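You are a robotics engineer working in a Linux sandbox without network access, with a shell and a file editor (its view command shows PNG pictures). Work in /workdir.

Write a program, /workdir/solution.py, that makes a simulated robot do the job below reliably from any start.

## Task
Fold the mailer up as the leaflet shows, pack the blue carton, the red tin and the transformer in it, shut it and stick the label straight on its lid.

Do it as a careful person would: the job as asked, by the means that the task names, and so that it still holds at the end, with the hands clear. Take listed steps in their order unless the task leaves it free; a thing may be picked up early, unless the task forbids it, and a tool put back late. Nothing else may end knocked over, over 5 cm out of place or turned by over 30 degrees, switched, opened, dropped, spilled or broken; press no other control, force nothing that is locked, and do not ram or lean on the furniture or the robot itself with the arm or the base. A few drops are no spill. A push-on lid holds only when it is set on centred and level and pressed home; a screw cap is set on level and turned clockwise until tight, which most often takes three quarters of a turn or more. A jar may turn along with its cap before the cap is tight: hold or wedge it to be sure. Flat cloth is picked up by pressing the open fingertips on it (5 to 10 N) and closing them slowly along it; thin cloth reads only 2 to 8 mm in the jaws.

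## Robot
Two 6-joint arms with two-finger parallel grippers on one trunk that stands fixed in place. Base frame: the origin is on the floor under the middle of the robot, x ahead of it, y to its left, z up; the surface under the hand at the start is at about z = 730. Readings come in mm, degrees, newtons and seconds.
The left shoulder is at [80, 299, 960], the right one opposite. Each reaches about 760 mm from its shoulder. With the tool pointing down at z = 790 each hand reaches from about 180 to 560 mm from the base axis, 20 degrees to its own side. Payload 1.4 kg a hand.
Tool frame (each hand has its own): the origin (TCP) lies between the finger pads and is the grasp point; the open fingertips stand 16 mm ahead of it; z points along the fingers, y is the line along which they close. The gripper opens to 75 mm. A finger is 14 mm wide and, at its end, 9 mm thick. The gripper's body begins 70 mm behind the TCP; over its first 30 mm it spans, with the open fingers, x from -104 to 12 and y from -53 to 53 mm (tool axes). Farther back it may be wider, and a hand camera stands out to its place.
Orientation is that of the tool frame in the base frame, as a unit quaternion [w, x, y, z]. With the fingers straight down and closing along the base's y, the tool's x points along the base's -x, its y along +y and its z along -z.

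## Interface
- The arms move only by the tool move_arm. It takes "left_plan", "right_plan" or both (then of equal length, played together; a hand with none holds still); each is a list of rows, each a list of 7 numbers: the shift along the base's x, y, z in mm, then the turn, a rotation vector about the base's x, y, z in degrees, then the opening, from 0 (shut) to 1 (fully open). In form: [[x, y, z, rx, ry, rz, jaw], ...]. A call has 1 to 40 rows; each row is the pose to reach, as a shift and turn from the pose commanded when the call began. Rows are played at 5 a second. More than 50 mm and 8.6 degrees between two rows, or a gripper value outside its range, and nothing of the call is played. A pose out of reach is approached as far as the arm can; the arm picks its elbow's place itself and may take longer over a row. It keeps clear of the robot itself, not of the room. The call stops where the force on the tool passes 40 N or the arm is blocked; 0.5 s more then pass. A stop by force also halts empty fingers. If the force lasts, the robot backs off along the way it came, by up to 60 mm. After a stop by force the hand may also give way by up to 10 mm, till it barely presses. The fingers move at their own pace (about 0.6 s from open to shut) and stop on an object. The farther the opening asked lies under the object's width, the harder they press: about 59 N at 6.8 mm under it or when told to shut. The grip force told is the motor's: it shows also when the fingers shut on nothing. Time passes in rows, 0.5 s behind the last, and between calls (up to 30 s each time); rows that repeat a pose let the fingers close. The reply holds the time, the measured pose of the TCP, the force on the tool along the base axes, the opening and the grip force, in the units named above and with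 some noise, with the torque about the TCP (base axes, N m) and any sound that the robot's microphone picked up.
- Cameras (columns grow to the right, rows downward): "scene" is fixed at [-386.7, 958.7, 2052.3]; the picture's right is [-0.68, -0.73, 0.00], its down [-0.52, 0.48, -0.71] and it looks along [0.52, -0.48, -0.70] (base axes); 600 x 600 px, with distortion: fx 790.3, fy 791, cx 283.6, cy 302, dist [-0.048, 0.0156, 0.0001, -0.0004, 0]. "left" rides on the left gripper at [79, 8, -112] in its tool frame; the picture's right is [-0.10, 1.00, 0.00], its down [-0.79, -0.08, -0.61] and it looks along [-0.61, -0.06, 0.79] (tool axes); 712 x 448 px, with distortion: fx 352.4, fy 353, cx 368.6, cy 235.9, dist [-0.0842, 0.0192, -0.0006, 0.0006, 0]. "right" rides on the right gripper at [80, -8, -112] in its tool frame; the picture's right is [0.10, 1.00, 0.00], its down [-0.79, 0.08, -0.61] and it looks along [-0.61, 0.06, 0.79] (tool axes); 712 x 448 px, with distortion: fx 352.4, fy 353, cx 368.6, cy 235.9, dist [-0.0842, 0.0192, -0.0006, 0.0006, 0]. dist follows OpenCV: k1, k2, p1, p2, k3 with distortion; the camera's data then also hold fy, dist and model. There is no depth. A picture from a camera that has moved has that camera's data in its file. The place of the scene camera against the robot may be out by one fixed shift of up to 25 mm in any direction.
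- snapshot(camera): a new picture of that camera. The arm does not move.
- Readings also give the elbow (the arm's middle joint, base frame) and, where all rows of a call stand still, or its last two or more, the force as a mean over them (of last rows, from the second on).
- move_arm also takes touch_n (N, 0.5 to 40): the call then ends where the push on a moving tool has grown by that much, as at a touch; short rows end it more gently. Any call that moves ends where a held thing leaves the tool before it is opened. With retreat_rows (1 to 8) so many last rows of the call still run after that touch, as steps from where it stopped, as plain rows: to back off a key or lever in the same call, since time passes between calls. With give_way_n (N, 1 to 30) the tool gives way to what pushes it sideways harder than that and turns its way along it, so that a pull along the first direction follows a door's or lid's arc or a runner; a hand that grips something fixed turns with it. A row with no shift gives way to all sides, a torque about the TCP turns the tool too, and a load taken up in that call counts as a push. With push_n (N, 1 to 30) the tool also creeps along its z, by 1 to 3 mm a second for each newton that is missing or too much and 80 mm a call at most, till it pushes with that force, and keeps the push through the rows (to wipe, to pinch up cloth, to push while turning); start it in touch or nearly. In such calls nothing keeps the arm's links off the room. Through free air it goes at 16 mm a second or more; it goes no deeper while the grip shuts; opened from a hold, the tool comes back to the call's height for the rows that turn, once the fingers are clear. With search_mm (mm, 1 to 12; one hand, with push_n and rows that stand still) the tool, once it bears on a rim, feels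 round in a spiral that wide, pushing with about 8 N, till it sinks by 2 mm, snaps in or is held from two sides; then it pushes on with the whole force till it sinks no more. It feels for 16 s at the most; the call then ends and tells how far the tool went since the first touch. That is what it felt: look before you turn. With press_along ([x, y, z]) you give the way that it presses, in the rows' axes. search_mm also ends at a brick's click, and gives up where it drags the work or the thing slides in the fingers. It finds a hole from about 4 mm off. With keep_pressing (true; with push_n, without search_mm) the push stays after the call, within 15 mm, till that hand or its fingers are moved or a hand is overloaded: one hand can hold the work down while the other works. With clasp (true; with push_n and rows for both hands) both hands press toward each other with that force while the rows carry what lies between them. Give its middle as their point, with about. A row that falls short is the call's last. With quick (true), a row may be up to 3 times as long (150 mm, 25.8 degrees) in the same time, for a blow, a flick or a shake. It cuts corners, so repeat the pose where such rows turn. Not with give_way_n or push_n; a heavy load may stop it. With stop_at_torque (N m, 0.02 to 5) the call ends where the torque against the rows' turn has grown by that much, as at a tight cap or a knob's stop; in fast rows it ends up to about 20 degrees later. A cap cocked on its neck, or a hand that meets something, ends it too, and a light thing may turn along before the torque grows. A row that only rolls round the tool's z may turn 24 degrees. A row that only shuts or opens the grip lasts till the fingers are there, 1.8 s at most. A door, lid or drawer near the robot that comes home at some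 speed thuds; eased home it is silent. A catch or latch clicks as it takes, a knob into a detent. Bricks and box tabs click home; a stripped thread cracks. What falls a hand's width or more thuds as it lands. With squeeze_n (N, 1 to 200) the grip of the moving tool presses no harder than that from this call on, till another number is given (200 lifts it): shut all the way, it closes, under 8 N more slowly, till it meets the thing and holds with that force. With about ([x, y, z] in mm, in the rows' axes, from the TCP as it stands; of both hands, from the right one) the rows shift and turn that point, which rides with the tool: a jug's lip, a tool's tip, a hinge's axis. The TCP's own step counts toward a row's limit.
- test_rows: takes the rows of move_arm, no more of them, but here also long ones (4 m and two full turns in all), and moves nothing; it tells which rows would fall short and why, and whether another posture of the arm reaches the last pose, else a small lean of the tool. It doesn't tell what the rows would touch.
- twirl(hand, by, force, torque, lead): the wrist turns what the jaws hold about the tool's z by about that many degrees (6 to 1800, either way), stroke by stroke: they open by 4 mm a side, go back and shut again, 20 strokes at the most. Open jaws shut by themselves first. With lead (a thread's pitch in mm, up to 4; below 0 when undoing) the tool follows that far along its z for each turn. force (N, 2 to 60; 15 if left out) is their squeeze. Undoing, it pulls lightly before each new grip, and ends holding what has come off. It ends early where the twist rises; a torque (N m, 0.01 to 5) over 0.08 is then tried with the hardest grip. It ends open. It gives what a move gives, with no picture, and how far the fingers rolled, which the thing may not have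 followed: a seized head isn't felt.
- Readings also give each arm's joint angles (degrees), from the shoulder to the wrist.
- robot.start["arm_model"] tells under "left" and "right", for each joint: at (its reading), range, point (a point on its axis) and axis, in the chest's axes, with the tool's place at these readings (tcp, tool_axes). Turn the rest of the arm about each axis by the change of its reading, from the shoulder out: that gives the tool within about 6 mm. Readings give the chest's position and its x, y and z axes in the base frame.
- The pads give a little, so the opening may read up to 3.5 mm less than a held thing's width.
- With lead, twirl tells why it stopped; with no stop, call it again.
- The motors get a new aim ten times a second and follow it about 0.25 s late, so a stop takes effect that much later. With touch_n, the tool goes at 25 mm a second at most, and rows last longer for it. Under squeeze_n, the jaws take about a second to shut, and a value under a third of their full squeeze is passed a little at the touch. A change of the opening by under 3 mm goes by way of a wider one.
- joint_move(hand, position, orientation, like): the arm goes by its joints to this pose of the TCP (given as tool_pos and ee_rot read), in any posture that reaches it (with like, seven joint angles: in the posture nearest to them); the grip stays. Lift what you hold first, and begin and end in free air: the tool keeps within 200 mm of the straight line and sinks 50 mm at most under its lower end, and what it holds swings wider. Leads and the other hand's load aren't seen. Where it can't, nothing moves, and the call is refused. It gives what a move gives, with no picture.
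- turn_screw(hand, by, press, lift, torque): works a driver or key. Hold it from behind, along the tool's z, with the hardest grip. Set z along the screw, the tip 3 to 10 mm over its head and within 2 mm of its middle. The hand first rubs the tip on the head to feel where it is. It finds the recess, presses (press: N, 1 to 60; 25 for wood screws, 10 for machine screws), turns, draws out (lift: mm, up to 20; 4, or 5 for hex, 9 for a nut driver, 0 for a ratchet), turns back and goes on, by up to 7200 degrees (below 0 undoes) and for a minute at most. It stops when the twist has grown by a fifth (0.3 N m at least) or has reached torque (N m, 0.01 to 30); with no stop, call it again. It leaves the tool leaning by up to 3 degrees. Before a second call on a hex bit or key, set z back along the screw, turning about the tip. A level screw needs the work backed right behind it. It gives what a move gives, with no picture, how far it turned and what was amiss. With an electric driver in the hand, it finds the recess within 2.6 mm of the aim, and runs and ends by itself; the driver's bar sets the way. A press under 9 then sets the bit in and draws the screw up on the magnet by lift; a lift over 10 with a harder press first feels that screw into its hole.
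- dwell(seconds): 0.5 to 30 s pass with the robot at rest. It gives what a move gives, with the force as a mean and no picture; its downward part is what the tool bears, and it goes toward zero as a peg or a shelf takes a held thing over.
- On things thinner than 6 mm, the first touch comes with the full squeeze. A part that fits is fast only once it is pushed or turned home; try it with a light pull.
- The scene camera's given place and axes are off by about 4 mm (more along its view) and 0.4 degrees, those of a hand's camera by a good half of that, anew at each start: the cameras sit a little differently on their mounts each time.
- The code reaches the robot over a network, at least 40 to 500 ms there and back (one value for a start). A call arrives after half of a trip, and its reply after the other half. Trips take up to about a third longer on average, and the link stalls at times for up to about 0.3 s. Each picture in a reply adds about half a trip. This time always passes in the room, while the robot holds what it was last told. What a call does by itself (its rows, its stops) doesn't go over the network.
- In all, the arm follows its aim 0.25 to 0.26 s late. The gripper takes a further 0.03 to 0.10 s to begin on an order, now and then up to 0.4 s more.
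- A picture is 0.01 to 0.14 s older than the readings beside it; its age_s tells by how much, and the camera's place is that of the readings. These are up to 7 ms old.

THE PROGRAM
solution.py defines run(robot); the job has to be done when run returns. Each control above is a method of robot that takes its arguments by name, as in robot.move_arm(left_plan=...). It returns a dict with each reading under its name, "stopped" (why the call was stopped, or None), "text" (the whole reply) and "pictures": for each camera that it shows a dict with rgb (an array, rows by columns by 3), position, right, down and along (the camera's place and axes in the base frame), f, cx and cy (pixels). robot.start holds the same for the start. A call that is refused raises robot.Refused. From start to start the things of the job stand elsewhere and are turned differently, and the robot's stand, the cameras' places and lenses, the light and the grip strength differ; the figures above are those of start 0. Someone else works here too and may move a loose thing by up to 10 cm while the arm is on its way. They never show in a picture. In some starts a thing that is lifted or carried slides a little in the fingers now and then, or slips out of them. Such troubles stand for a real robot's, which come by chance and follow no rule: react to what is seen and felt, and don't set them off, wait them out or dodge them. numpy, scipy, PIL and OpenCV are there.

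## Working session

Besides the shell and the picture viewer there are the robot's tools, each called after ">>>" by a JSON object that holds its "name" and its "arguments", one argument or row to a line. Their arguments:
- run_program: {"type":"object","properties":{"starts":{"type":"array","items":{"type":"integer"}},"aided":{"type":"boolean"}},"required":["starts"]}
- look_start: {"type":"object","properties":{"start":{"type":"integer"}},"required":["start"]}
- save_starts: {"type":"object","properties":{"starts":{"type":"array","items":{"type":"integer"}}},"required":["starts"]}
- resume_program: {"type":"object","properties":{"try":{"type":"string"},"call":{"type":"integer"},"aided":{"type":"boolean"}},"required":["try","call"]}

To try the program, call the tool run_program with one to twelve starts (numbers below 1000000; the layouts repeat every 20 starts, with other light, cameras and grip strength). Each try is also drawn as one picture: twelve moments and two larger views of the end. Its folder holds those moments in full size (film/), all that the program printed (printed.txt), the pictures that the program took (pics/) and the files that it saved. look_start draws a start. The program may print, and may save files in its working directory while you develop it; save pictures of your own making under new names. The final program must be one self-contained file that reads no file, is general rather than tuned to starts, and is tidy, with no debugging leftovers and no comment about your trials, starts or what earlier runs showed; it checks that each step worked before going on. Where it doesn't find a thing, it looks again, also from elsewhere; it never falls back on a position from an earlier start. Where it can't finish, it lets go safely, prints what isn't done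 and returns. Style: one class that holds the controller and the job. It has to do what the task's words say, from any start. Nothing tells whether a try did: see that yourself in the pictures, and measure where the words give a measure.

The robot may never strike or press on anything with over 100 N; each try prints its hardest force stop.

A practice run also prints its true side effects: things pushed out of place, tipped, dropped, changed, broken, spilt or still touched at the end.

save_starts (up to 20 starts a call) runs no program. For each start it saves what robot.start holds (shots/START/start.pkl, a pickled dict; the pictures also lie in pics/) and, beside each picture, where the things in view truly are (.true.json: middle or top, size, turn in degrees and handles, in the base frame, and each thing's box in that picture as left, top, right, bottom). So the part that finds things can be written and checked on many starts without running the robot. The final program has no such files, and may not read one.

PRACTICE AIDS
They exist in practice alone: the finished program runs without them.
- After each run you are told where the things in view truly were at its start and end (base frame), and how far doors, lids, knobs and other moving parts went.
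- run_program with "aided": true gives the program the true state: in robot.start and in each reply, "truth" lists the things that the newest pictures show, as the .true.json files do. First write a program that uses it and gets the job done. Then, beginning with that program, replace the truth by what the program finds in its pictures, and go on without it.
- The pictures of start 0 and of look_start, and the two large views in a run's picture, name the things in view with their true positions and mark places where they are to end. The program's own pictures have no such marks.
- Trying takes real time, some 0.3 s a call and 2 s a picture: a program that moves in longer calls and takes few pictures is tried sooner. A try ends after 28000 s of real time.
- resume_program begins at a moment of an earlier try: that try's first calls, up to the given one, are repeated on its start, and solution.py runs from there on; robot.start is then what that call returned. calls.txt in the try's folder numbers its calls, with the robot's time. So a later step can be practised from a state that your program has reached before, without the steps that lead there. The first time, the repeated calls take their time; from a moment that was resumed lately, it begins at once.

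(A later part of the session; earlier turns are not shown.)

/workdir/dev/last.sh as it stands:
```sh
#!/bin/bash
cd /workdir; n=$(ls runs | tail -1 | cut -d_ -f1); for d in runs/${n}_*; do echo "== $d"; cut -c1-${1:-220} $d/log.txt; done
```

>>> {"name": "resume_program", "arguments": {
  "try": "012_start9",
  "call": 41,
  "aided": true
}}

```text
start 9: the program ran to its end; ended at 89 s after 20 calls; force stops 0; side effects: spares box is still touched; picture: runs/035_start9/film.png
truly, at the start (base frame, mm): mailer middle [324.0, 65.0, 742.0], turned -90.0 degrees; blue carton middle [545.0, 303.0, 752.0], turned 91.0 degrees; mailer inside top [328.0, 65.0, 744.0], turned -90.0 degrees; red tin middle [370.0, 329.0, 751.0], turned -144.0 degrees; transformer middle [545.0, 369.0, 752.0], turned 177.0 degrees; label middle [492.0, -210.0, 816.0], turned -90.0 degrees; mailer right front ear middle [237.0, -51.0, 742.0], turned to -0.0 degrees (shut 90.0, open 0.0); mailer right outer wall middle [324.0, -58.0, 742.0], turned to 0.0 degrees (shut 90.0, open 0.0); mailer right wall top middle [324.0, -90.0, 742.0], turned to -0.0 degrees (shut 90.0, open 0.0); mailer right inner wall middle [324.0, -122.0, 742.0], turned to -0.0 degrees (shut 90.0, open 0.0); mailer left inner wall middle [324.0, 252.0, 742.0], turned to -0.0 degrees (shut 90.0, open 0.0); mailer front wall middle [236.0, 65.0, 742.0], turned to 0.0 degrees (shut 90.0, open 0.0); mailer left wall top middle [324.0, 220.0, 742.0], turned to -0.0 degrees (shut 90.0, open 0.0); mailer right back ear middle [411.0, -51.0, 742.0], turned to 0.0 degrees (shut 90.0, open 0.0); mailer left outer wall middle [324.0, 187.0, 742.0], turned to 0.0 degrees (shut 90.0, open 0.0); packing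 board middle [394.0, 65.0, 735.0], turned -90.0 degrees
truly, at the end (base frame, mm): mailer middle [324.0, 64.0, 742.0], turned -90.0 degrees; blue carton middle [545.0, 303.0, 752.0], turned 91.0 degrees; mailer inside top [328.0, 64.0, 744.0], turned -90.0 degrees; red tin middle [370.0, 329.0, 751.0], turned -144.0 degrees; transformer middle [545.0, 369.0, 752.0], turned 177.0 degrees; label middle [492.0, -210.0, 816.0], turned -90.0 degrees; mailer front wall middle [236.0, 64.0, 745.0], turned to 4.6 degrees (shut 90.0, open 0.0); packing board middle [394.0, 65.0, 735.0], turned -90.0 degrees; mailer back wall middle [412.0, 64.0, 742.0], turned to 0.0 degrees (shut 90.0, open 0.0); mailer right front ear middle [237.0, -52.0, 745.0], turned to 0.0 degrees (shut 90.0, open 0.0); mailer left outer wall middle [324.0, 187.0, 742.0], turned to 0.0 degrees (shut 90.0, open 0.0); mailer left back ear middle [411.0, 181.0, 742.0], turned to 0.0 degrees (shut 90.0, open 0.0); mailer right outer wall middle [324.0, -58.0, 742.0], turned to 0.0 degrees (shut 90.0, open 0.0); mailer left front ear middle [237.0, 180.0, 745.0], turned to 0.0 degrees (shut 90.0, open 0.0); mailer left wall top middle [324.0, 219.0, 743.0], turned to -0.0 degrees (shut 90.0, open 0.0); mailer right wall top middle [324.0, -90.0, 742.0], turned to -0.0 degrees (shut 90.0, open 0.0)
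truly, parts that move: mailer right front ear turns from 90 (shut) to 0 (open) degrees: -0 at the start, -0 to -0 on the way, 0 at the end; mailer right outer wall turns from 90 (shut) to 0 (open) degrees: 0 at the start, 0 to 0 on the way, 0 at the end; mailer right wall top turns from 90 (shut) to 0 (open) degrees: -0 at the start, -0 to -0 on the way, -0 at the end; mailer right inner wall turns from 90 (shut) to 0 (open) degrees: -0 at the start, -0 to -0 on the way, -0 at the end; mailer left inner wall turns from 90 (shut) to 0 (open) degrees: -0 at the start, -0 to -0 on the way, -0 at the end; mailer front wall turns from 90 (shut) to 0 (open) degrees: 0 at the start, 0 to 22 on the way, 4.6 at the end; mailer left wall top turns from 90 (shut) to 0 (open) degrees: -0 at the start, -0 to -0 on the way, -0 at the end; mailer right back ear turns from 90 (shut) to 0 (open) degrees: 0 at the start, 0 to 0 on the way, 0 at the end
```

```bash
cd /workdir; dev/last.sh
```

```text
== runs/035_start9
  hold [ 8.9 19.1 -5.8] [3.0, 3.3, 28.4]
held #43 M(324,65,742) y0 t0  l err[ 6.1 -4.1  2.5] F[ 3.   3.3 28.4]
z0 0.2 #49  r err[ 0.1  0.9 -2.6] F[-0.6 -1.5  6.9]
push [-112.2  -31.     0.8] #50  r err[-3.7  1.3 -2. ] F[-9.3 -1.9  2.2]
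[-85.6 -30.4  24.6] #51  r err[-24.2   1.   -5.2] F[ 0.1  0.7 -0.3]
z0 0.1 #58  r err[ 0.5 -0.7 -2.6] F[-0.7 -2.2  5.7]
push [-111.6  -30.6    0.5] #59  r err[-4.3  0.8 -1.8] F[-11.8  -1.6   2.1]
[-107.1  -30.4   22.9] #60 M(324,64,742) y0 t0 F=22 r err[-3.4  0.6 -0. ] F[-10.2   1.1  -3.4]
real 32 s
```

```bash
cd /workdir; ls; ls dev; wc -l dev/*.py
```

```text
__pycache__
dev
pics
runs
shots
solution.py
start0
__pycache__
base.py
build.sh
core.py
devkit.py
e1.py
e10.py
e11.py
e12.py
e13.py
e14.py
e2.py
e3.py
e4.py
e5.py
e6.py
e7.py
e8.py
e9.py
geo.py
kin.py
last.sh
mont.py
off.py
p1.py
p2.py
p3.py
p4.py
p5.py
p6.py
p7.py
plan.py
vis.py
   32 dev/base.py
  427 dev/core.py
  168 dev/devkit.py
   18 dev/e1.py
   31 dev/e10.py
   18 dev/e11.py
   15 dev/e12.py
   18 dev/e13.py
   23 dev/e14.py
   22 dev/e2.py
   19 dev/e3.py
   21 dev/e4.py
   20 dev/e5.py
   27 dev/e6.py
   23 dev/e7.py
   26 dev/e8.py
   29 dev/e9.py
   60 dev/geo.py
   34 dev/kin.py
   12 dev/mont.py
    6 dev/off.py
   18 dev/p1.py
   11 dev/p2.py
   11 dev/p3.py
   10 dev/p4.py
    8 dev/p5.py
    7 dev/p6.py
   15 dev/p7.py
  133 dev/plan.py
   69 dev/vis.py
 1331 total
```

```bash
cd /workdir; cat dev/core.py
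```

```text
"""Folds a roll-end mailer, packs three goods in it, shuts it and labels it."""
from collections import namedtuple

import cv2
import numpy as np
from scipy.optimize import least_squares
from scipy.spatial.transform import Rotation

HANDS = ("left", "right")
SIDE = {"left": 1, "right": -1}
JOINTS = [0, 1, 3, 4, 5, 6]
DOWN = np.diag([-1.0, 1.0, -1.0])
TIP = 16.0
STIFFNESS = np.array([290, 300, 320, 25, 15.5, 9])
Waypoint = namedtuple("Waypoint", "pos rot jaw push", defaults=[np.zeros(3)])
FINGERTIPS = np.array([[5.3, -39.5, 15.2], [5.3, 39.5, 15.2]])
BOARD_Z = 741.0
CARD = 2.6
HALF_BLANK = [
    (-107, 0), (-108.5, 5.3), (-112.3, 9.1), (-117.5, 10.5), (-117.5, 90), (-115.5, 90),
    (-113.5, 120), (-99.5, 146), (-66, 146), (-62, 142), (-60.5, 142), (-60.5, 151.5),
    (-56.7, 151.5), (-53.7, 215.6), (-42, 215.6), (-41, 218.3), (-21, 218.3), (-20, 215.6),
    (20, 215.6), (21, 218.3), (41, 218.3), (42, 215.6), (53.7, 215.6), (56.7, 151.5),
    (60.5, 151.5), (60.5, 142), (62, 142), (66, 146), (99.5, 146), (113.5, 120), (115.5, 90),
    (117.5, 90), (119, 82), (122, 94), (128.2, 103.9), (137.3, 112.6), (151.3, 122.6),
    (168, 131.8), (208.1, 131.8), (226.2, 82), (232, 82), (232, 78), (265, 78), (274, 75),
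    (281, 69), (284, 60), (284, 0)]


class Packer:
    class Failed(Exception):
        """A step of the job could not be done."""

    def __init__(self, robot):
        self.robot = robot
        self.state = robot.start
        self.chest = np.array(robot.start["chest position"], float)
        self.model = {h: self.read_model(robot.start["arm_model"][h]) for h in HANDS}
        self.error = {h: np.zeros(21) for h in HANDS}
        self.command = {h: self.read_pose(h) for h in HANDS}
        self.jaw = {h: 1.0 for h in HANDS}
        self.goal = dict.fromkeys(HANDS)
        self.views = []
        self.box = None

    # ---- geometry

    @staticmethod
    def turn(x=0.0, y=0.0, z=0.0):
        return Rotation.from_rotvec([x, y, z], degrees=True).as_matrix()

    @staticmethod
    def turn_between(a, b):
        """The rotation vector, in degrees, that takes orientation a to b."""
        return Rotation.from_matrix(b @ a.T).as_rotvec(degrees=True)

    @staticmethod
    def about(axis, angle):
        x, y, z = axis
        k = np.array([[0, -z, y], [z, 0, -x], [-y, x, 0]])
        return np.eye(3) + np.sin(angle) * k + (1 - np.cos(angle)) * k @ k

    @staticmethod
    def unit(v):
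        v = np.asarray(v, float)
        return v / (np.linalg.norm(v, axis=-1, keepdims=True) + 1e-12)

    # ---- the arms' kinematics

    def read_model(self, m):
        return dict(
            at=np.radians(m["at"])[JOINTS], range=np.radians(m["range"])[JOINTS],
            point=np.array(m["point"])[JOINTS] + self.chest,
            axis=self.unit(np.array(m["axis"])[JOINTS]), tcp=np.array(m["tcp"]) + self.chest,
            axes=Rotation.from_matrix(np.array(m["tool_axes"]).T).as_matrix())

    def read_pose(self, hand):
        w, x, y, z = self.state[hand + "_ee_rot"]
        return (np.array(self.state[hand + "_tool_pos"], float),
                Rotation.from_quat([x, y, z, w]).as_matrix())

    def chain(self, hand, q):
        """The tool's pose and each joint's point and axis at these angles."""
        m = self.model[hand]
        rot, shift, points, axes = np.eye(3), np.zeros(3), [], []
        for point, axis, angle in zip(m["point"], m["axis"], q - m["at"]):
            point, axis = rot @ point + shift, rot @ axis
            step = self.about(axis, angle)
            rot, shift = step @ rot, step @ (shift - point) + point
            points.append(point)
            axes.append(axis)
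        return rot @ m["tcp"] + shift, rot @ m["axes"], np.array(points), np.array(axes)

    def solve(self, hand, pos, rot, q):
        """Joint angles for a pose, searched from q, and what is left of the error."""
        limits = self.model[hand]["range"]
        for _ in range(60):
            p, r, points, axes = self.chain(hand, q)
            miss = np.r_[pos - p, np.radians(self.turn_between(r, rot)) * 200]
            if np.linalg.norm(miss) < 0.03:
                break
            jac = np.vstack([np.cross(axes, p - points).T, 200 * axes.T])
            step = np.linalg.solve(jac.T @ jac + 25 * np.eye(6), jac.T @ miss)
            q = np.clip(q + step * min(1, 0.3 / np.abs(step).max()), limits[:, 0], limits[:, 1])
        return q, np.linalg.norm(miss)

    def joints(self, hand):
        q = np.radians(self.state[hand + "_joint angles"])[JOINTS]
        return self.solve(hand, *self.read_pose(hand), q)[0]

    def true_pose(self, hand, q, error=None):
        """Where the tool really is at these joint readings."""
        error = self.error[hand] if error is None else error
        pos, rot = self.chain(hand, q + np.radians(error[:6]))[:2]
        base, lean = self.model[hand]["point"][0], self.turn(*error[9:12])
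        return lean @ (pos + rot @ error[18:21] - base) + base + error[6:9], lean @ rot

    def true_joints(self, hand, pos, rot, q):
        """The joint readings at which the tool really has this pose, and the miss."""
        error = self.error[hand]
        base, lean = self.model[hand]["point"][0], self.turn(*error[9:12])
        offset = np.radians(error[:6])
        pos = lean.T @ (pos - rot @ error[18:21] - base - error[6:9]) + base
        q, miss = self.solve(hand, pos, lean.T @ rot, q + offset)
        return q - offset, miss

    def pose(self, hand):
        return self.true_pose(hand, self.joints(hand))

    def aim(self, hand):
        """The true pose that the hand is now commanded to."""
        return self.true_pose(hand, self.solve(hand, *self.command[hand], self.joints(hand))[0])

    def tip(self, hand):
        pos, rot = self.pose(hand)
        return pos + TIP * rot[:, 2]

    def reaches(self, hand, pos, rot, margin=4.0):
        q, miss = self.true_joints(hand, pos, rot, self.model[hand]["at"])
        limits = self.model[hand]["range"]
        room = np.degrees(np.minimum(q - limits[:, 0], limits[:, 1] - q))
        return miss < 0.5 and room.min() > margin and q[2] > np.radians(25)

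    # ---- motion

    def move(self, left=None, right=None, step=35.0, hold=0, **options):
        """Takes one hand or both through lists of waypoints."""
        paths = {h: p for h, p in zip(HANDS, (left, right)) if p}
        last = {h: self.goal[h] or Waypoint(*self.aim(h), self.jaw[h]) for h in paths}
        joints = {h: self.joints(h) for h in paths}
        rows = []
        for k in range(max(map(len, paths.values()))):
            goal = {h: Waypoint(*p[min(k, len(p) - 1)]) for h, p in paths.items()}
            turns = {h: self.turn_between(last[h].rot, goal[h].rot) for h in paths}
            count = int(np.ceil(max(max(
                np.linalg.norm(goal[h].pos - last[h].pos) / step, np.linalg.norm(turns[h]) / 7,
                np.linalg.norm(np.subtract(goal[h].push, last[h].push)) / 4, 0.5) for h in paths)))
            for share in np.arange(1, count + 1) / count:
                row = {}
                for h in paths:
                    pos = last[h].pos + share * (goal[h].pos - last[h].pos)
                    rot = self.turn(*(share * turns[h])) @ last[h].rot
                    push = last[h].push + share * np.subtract(goal[h].push, last[h].push)
                    joints[h] = self.true_joints(h, pos, rot, joints[h])[0]
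                    row[h] = (*self.chain(h, self.braced(h, joints[h], push))[:2], goal[h].jaw)
                rows.append(row)
            last = goal
        rows += rows[-1:] * hold
        self.goal.update(last)
        while rows:
            if not self.play(rows[:40], **options):
                self.goal = dict.fromkeys(HANDS)
                return False
            rows = rows[40:]
        return True

    def braced(self, hand, q, push):
        """The joint command under which the soft joints stay at q while the fingertips push."""
        pos, rot, points, axes = self.chain(hand, q)
        return q + np.cross(axes, pos + TIP * rot[:, 2] - points) @ push / 1000 / STIFFNESS

    def play(self, rows, **options):
        plans = {}
        for h in rows[0]:
            pos, rot = self.command[h]
            plans[h + "_plan"] = [
                [float(v) for v in (*(row[h][0] - pos), *self.turn_between(rot, row[h][1]), row[h][2])]
                for row in rows]
        self.state = self.robot.move_arm(**plans, **options)
        whole = not self.state["stopped"] and "out of reach" not in self.state["text"]
        for h in rows[0]:
            self.command[h] = rows[-1][h][:2] if whole else self.read_pose(h)
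            self.jaw[h] = rows[-1][h][2]
        return whole

    def at(self, tip, rot, jaw=0.0):
        """The waypoint that puts the fingertips at this place."""
        return np.asarray(tip, float) - TIP * rot[:, 2], rot, jaw

    def settle(self, hand, goal, tolerance=0.6, tries=3):
        """Goes to a waypoint in free air and takes out what the soft joints leave of the way."""
        pos, rot, jaw = goal[:3]
        self.move(**{hand: [goal]}, hold=1)
        for _ in range(tries):
            now, aim = self.pose(hand), self.aim(hand)
            if np.linalg.norm(pos - now[0]) < tolerance:
                break
            self.move(**{hand: [(aim[0] + 0.8 * (pos - now[0]), aim[1], jaw)]}, hold=1)

    def park_pose(self, hand):
        return np.array([270.0, SIDE[hand] * 340 + 50, 1000.0]), DOWN, self.jaw[hand]

    # ---- cameras

    def look(self, camera):
        return self.view(camera, self.robot.snapshot(camera=camera)["pictures"][camera])

    def view(self, camera, picture):
        """A picture with its lens, its corrected pose and its colour measures."""
        rgb = picture["rgb"].astype(np.float32)
        axes = np.array([picture["right"], picture["down"], picture["along"]]).T
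        view = dict(
            camera=camera, rgb=rgb, dist=np.array(picture["dist"], float),
            focal=np.array([picture["f"], picture.get("fy", picture["f"])]),
            centre=np.array([picture["cx"], picture["cy"]]),
            pos=np.array(picture["position"], float), rot=Rotation.from_matrix(axes).as_matrix(),
            redness=np.log((rgb[..., 0] + 8) / (rgb[..., 1] + 8)),
            warmth=rgb[..., 0] - 0.5 * (rgb[..., 1] + rgb[..., 2]))
        if camera in HANDS:
            pos, rot = self.read_pose(camera)
            view["q"] = self.joints(camera)
            pos, rot = self.chain(camera, view["q"])[:2]
            view["mount"] = rot.T @ (view["pos"] - pos), rot.T @ view["rot"]
            view["pos"], view["rot"] = self.camera_pose(view)
        return view

    def camera_pose(self, view, error=None):
        error = self.error[view["camera"]] if error is None else error
        pos, rot = self.true_pose(view["camera"], view["q"], error)
        offset, axes = view["mount"]
        return pos + rot @ (offset + error[12:15]), rot @ self.turn(*error[15:18]) @ axes

    @staticmethod
    def project(view, points, pose=None):
        pos, rot = pose or (view["pos"], view["rot"])
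        c = (np.asarray(points, float) - pos) @ rot
        x, y = (c[..., i] / np.maximum(c[..., 2], 1e-3) for i in (0, 1))
        k1, k2, p1, p2, k3 = view["dist"]
        r2 = np.minimum(x * x + y * y, 3.0)
        gain = 1 + r2 * (k1 + r2 * (k2 + r2 * k3))
        u = x * gain + 2 * p1 * x * y + p2 * (r2 + 2 * x * x)
        v = y * gain + p1 * (r2 + 2 * y * y) + 2 * p2 * x * y
        return np.stack([u, v], -1) * view["focal"] + view["centre"]

    @staticmethod
    def sample(image, pixels):
        pixels = np.clip(pixels, -99, 9999).astype(np.float32)
        return cv2.remap(image, pixels[..., 0], pixels[..., 1], cv2.INTER_LINEAR)

    def plan_view(self, view, image, xs, ys, z):
        """The picture as seen from above, on a grid in the level plane at height z."""
        x, y = np.meshgrid(xs, ys, indexing="ij")
        return self.sample(image, self.project(view, np.stack([x, y, np.full(x.shape, z)], -1)))

    # ---- the flat blank as a calibration target

    @staticmethod
    def blank_outline():
        half = np.array(HALF_BLANK, float)
        return np.vstack([half, half[-2:0:-1] * [1, -1]])

    def placed(self, points, box=None):
        """Points of the mailer's own frame in the room."""
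        x, y, yaw = self.box if box is None else box
        return np.asarray(points, float) @ self.turn(z=yaw).T + [x, y, BOARD_Z]

    def blank_marks(self):
        """Points along the blank's outline and the outward direction at each."""
        outline = np.c_[self.blank_outline(), np.full(len(self.blank_outline()), CARD)]
        points, normals = [], []
        for a, b in zip(outline, np.roll(outline, -1, 0)):
            length, along = np.linalg.norm(b - a), self.unit(b - a)
            count = int((length - 3) / 5) if length > 9 else 0
            for s in 1.5 + (np.arange(count) + 0.5) / max(count, 1) * (length - 3):
                points.append(a + s * along)
                normals.append([-along[1], along[0], 0])
        return np.array(points), np.array(normals)

    def spot_blank(self, views):
        """A rough place of the flat blank: the best match of its shape, card inside, mat around."""
        cell = 4.0
        xs, ys = np.arange(0, 950, cell), np.arange(-350, 600, cell)
        evidence = sum(np.clip(self.plan_view(v, v["redness"], xs, ys, BOARD_Z + CARD) / 0.2, -1, 1)
                       for v in views)
        best = (-np.inf, None)
        for yaw in range(-30, 31, 3):
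            corners = self.blank_outline() @ self.turn(z=yaw)[:2, :2].T / cell + [45, 70]
            shape = np.zeros((130, 140), np.uint8)
            cv2.fillPoly(shape, [np.round(corners[:, ::-1]).astype(np.int32)], 1)
            kernel = np.ones((11, 11), np.uint8)
            rim, ring = shape - cv2.erode(shape, kernel), cv2.dilate(shape, kernel) - shape
            pattern = rim / rim.sum() - ring / ring.sum()
            score = cv2.matchTemplate(evidence, pattern.astype(np.float32), cv2.TM_CCORR)
            i, j = np.unravel_index(score.argmax(), score.shape)
            best = max(best, (score[i, j], (xs[i + 45], ys[j + 70], float(yaw))))
        return np.array(best[1]), best[0]

    def card_edges(self, view, points, normals, pose, reach):
        """Where card meets mat near these model points: pixels, their normals, and which count."""
        pixels = self.project(view, points, pose)
        along = self.unit(self.project(view, points + np.cross(normals, [0, 0, 0.5]), pose) - pixels)
        across = along[:, ::-1] * [1, -1]
        across *= np.sign(np.sum(across * (self.project(view, points + normals / 2, pose) - pixels), 1))[:, None]
        steps = np.arange(-reach - 6, reach + 6.01, 0.5)
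        grid = pixels[:, None] + steps[None, :, None] * across[:, None]
        red, warm = (sum(self.sample(view[key], grid + k * along[:, None]) for k in (-1, 0, 1)) / 3
                     for key in ("redness", "warmth"))
        i = np.arange(12, len(steps) - 12)
        drop = warm[:, i - 2] - warm[:, i + 2]
        score = drop * ((red[:, i - 6] > 0.12) & (np.minimum(red[:, i + 8], red[:, i + 12]) < -0.08))
        rows, peak = np.arange(len(points)), np.clip(score.argmax(1), 1, len(i) - 2)
        before, top, after = (drop[rows, peak + k] for k in (-1, 0, 1))
        shift = steps[i][peak] + np.clip((before - after) / np.minimum(before - 2 * top + after, -1e-6), -2, 2) / 4
        size = np.array(view["redness"].shape[::-1])
        ahead = self.unit(points - pose[0]) @ pose[1][:, 2] > 0.5
        good = (score[rows, peak] > 6) & ahead & np.all((pixels > 8) & (pixels < size - 8), axis=1)
        return pixels + shift[:, None] * across, across, good

    def match_blank(self, view, box):
        """Adds the blank's edges to a view; tells whether enough of them agree."""
        marks, normals = self.blank_marks()
        points, normals = self.placed(marks, box), normals @ self.turn(z=box[2]).T
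        pos, rot = view["pos"], view["rot"]
        for reach in (30, 20, 12, 6, 3):
            found, across, good = self.card_edges(view, points, normals, (pos, rot), reach)
            if good.sum() < 40:
                return False

            def misfit(x):
                pixels = self.project(view, points[good], (pos + x[:3], self.turn(*x[3:]) @ rot))
                pull = x * np.repeat([1, 3], 3) * (0.01 if reach < 10 else 0.1)
                return np.r_[np.sum((pixels - found[good]) * across[good], 1), pull]

            fit = least_squares(misfit, np.zeros(6), loss="cauchy", f_scale=max(0.5, reach / 5))
            pos, rot = pos + fit.x[:3], self.turn(*fit.x[3:]) @ rot
        close = np.abs(fit.fun[:-6]) < 1.2
        view["edges"] = marks[good][close], found[good][close], across[good][close]
        return close.sum() >= 50 and close.mean() > 0.8

    def fingertips(self, views):
        """The two open fingertips in a hand's pictures, where they stand still against card and mat."""
        colour = np.mean([np.linalg.norm(v["rgb"] - v["rgb"].mean(2, keepdims=True), axis=2)
                          + 0.3 * v["rgb"].mean(2) for v in views], 0).astype(np.float32)
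        found = []
        for near in self.project(views[0], FINGERTIPS, views[0]["mount"]):
            u, v = np.meshgrid(near[0] + np.arange(-28, 28, 0.25), near[1] + np.arange(-22, 40, 0.25))
            patch = self.sample(colour, np.stack([u, v], -1))
            finger, beyond = np.percentile(patch[-40:], 15), np.median(patch[:24])
            _, labels, stats, _ = cv2.connectedComponentsWithStats((patch < (finger + beyond) / 2).astype(np.uint8))
            if len(stats) < 2 or beyond < 1.5 * finger:
                return None
            mask = labels == 1 + stats[1:, cv2.CC_STAT_AREA].argmax()
            end = mask & (v < v[mask].min() + 4)
            found.append([u[end].mean(), v[end].mean()])
        return np.array(found)

    def fit_arms(self):
        """Fits both arms' errors and the blank's place to all matched views."""
        spread = np.repeat([0.4, 3, 8, 0.3, 1.5, 0.25, 3], 3)
        prior = np.r_[spread, spread, 100, 100, 30]
        start = np.r_[self.error["left"], self.error["right"], self.box]
        centre = np.r_[np.zeros(42), self.box]
        own = {h: [v for v in self.views if v["camera"] == h] for h in HANDS}
        tips = {h: self.fingertips(own[h]) if len(own[h]) > 3 else None for h in HANDS}

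        def errors(x):
            return {"left": x[:21], "right": x[21:42]}

        def of_views(x):
            for view in self.views:
                marks, found, across = view["edges"]
                pose = self.camera_pose(view, errors(x)[view["camera"]])
                pixels = self.project(view, self.placed(marks, x[42:]), pose)
                yield np.sum((pixels - found) * across, 1) / np.sqrt(len(marks))

        def of_tips(x):
            for hand, error in errors(x).items():
                if tips[hand] is not None:
                    offset, axes = own[hand][0]["mount"]
                    mount = offset + error[12:15], self.turn(*error[15:18]) @ axes
                    yield 0.7 * (self.project(own[hand][0], FINGERTIPS, mount) - tips[hand]).ravel()

        fit = least_squares(lambda x: np.concatenate([*of_views(x), *of_tips(x), 0.25 * (x - centre) / prior]),
                            start, x_scale=prior, max_nfev=12)
        self.error, self.box = errors(fit.x), fit.x[42:]
        self.goal = dict.fromkeys(HANDS)
        return np.array([np.linalg.norm(r) for r in of_views(fit.x)])

    def gaze(self, target, rot, distance):
        """The waypoint from which a hand's camera sees the target just beyond the fingertips."""
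        return target - rot @ (np.array([79, 0, -112]) + distance * np.array([-0.42, 0, 0.91])), rot, 1.0

    def calibrate(self):
        views = [self.view(c, p) for c, p in self.robot.start["pictures"].items()]
        self.box, _ = self.spot_blank(views)
        self.move(**{h: [self.park_pose(h)] for h in HANDS})
        for hand in HANDS:
            s = SIDE[hand]
            for yaw, pitch, roll, ahead, distance in (
                    (0, 10, 0, 10, 320), (-40, 5, 0, 20, 290), (-80, -15, 0, 20, 260), (-50, -30, -20, 60, 240),
                    (0, -20, -25, 90, 240), (35, 0, -30, 30, 260), (0, 15, 10, 0, 230), (-30, 0, 25, 20, 250),
                    (0, -30, 0, 130, 230)):
                for back in (0, 20, 40, 60, 80):
                    rot = self.turn(z=s * yaw) @ self.turn(y=pitch) @ self.turn(x=s * roll) @ DOWN
                    goal = self.gaze(self.placed([ahead - back, s * (20 + back), 0]), rot, distance)
                    if self.reaches(hand, *goal[:2]):
                        break
                else:
                    continue
                self.move(**{hand: [goal]}, hold=1)
                view = self.look(hand)
                if self.match_blank(view, self.box):
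                    self.views.append(view)
                    if sum(v["camera"] == hand for v in self.views) in (1, 3):
                        self.fit_arms()
            self.move(**{hand: [self.park_pose(hand)]})
        return self.fit_arms()
```

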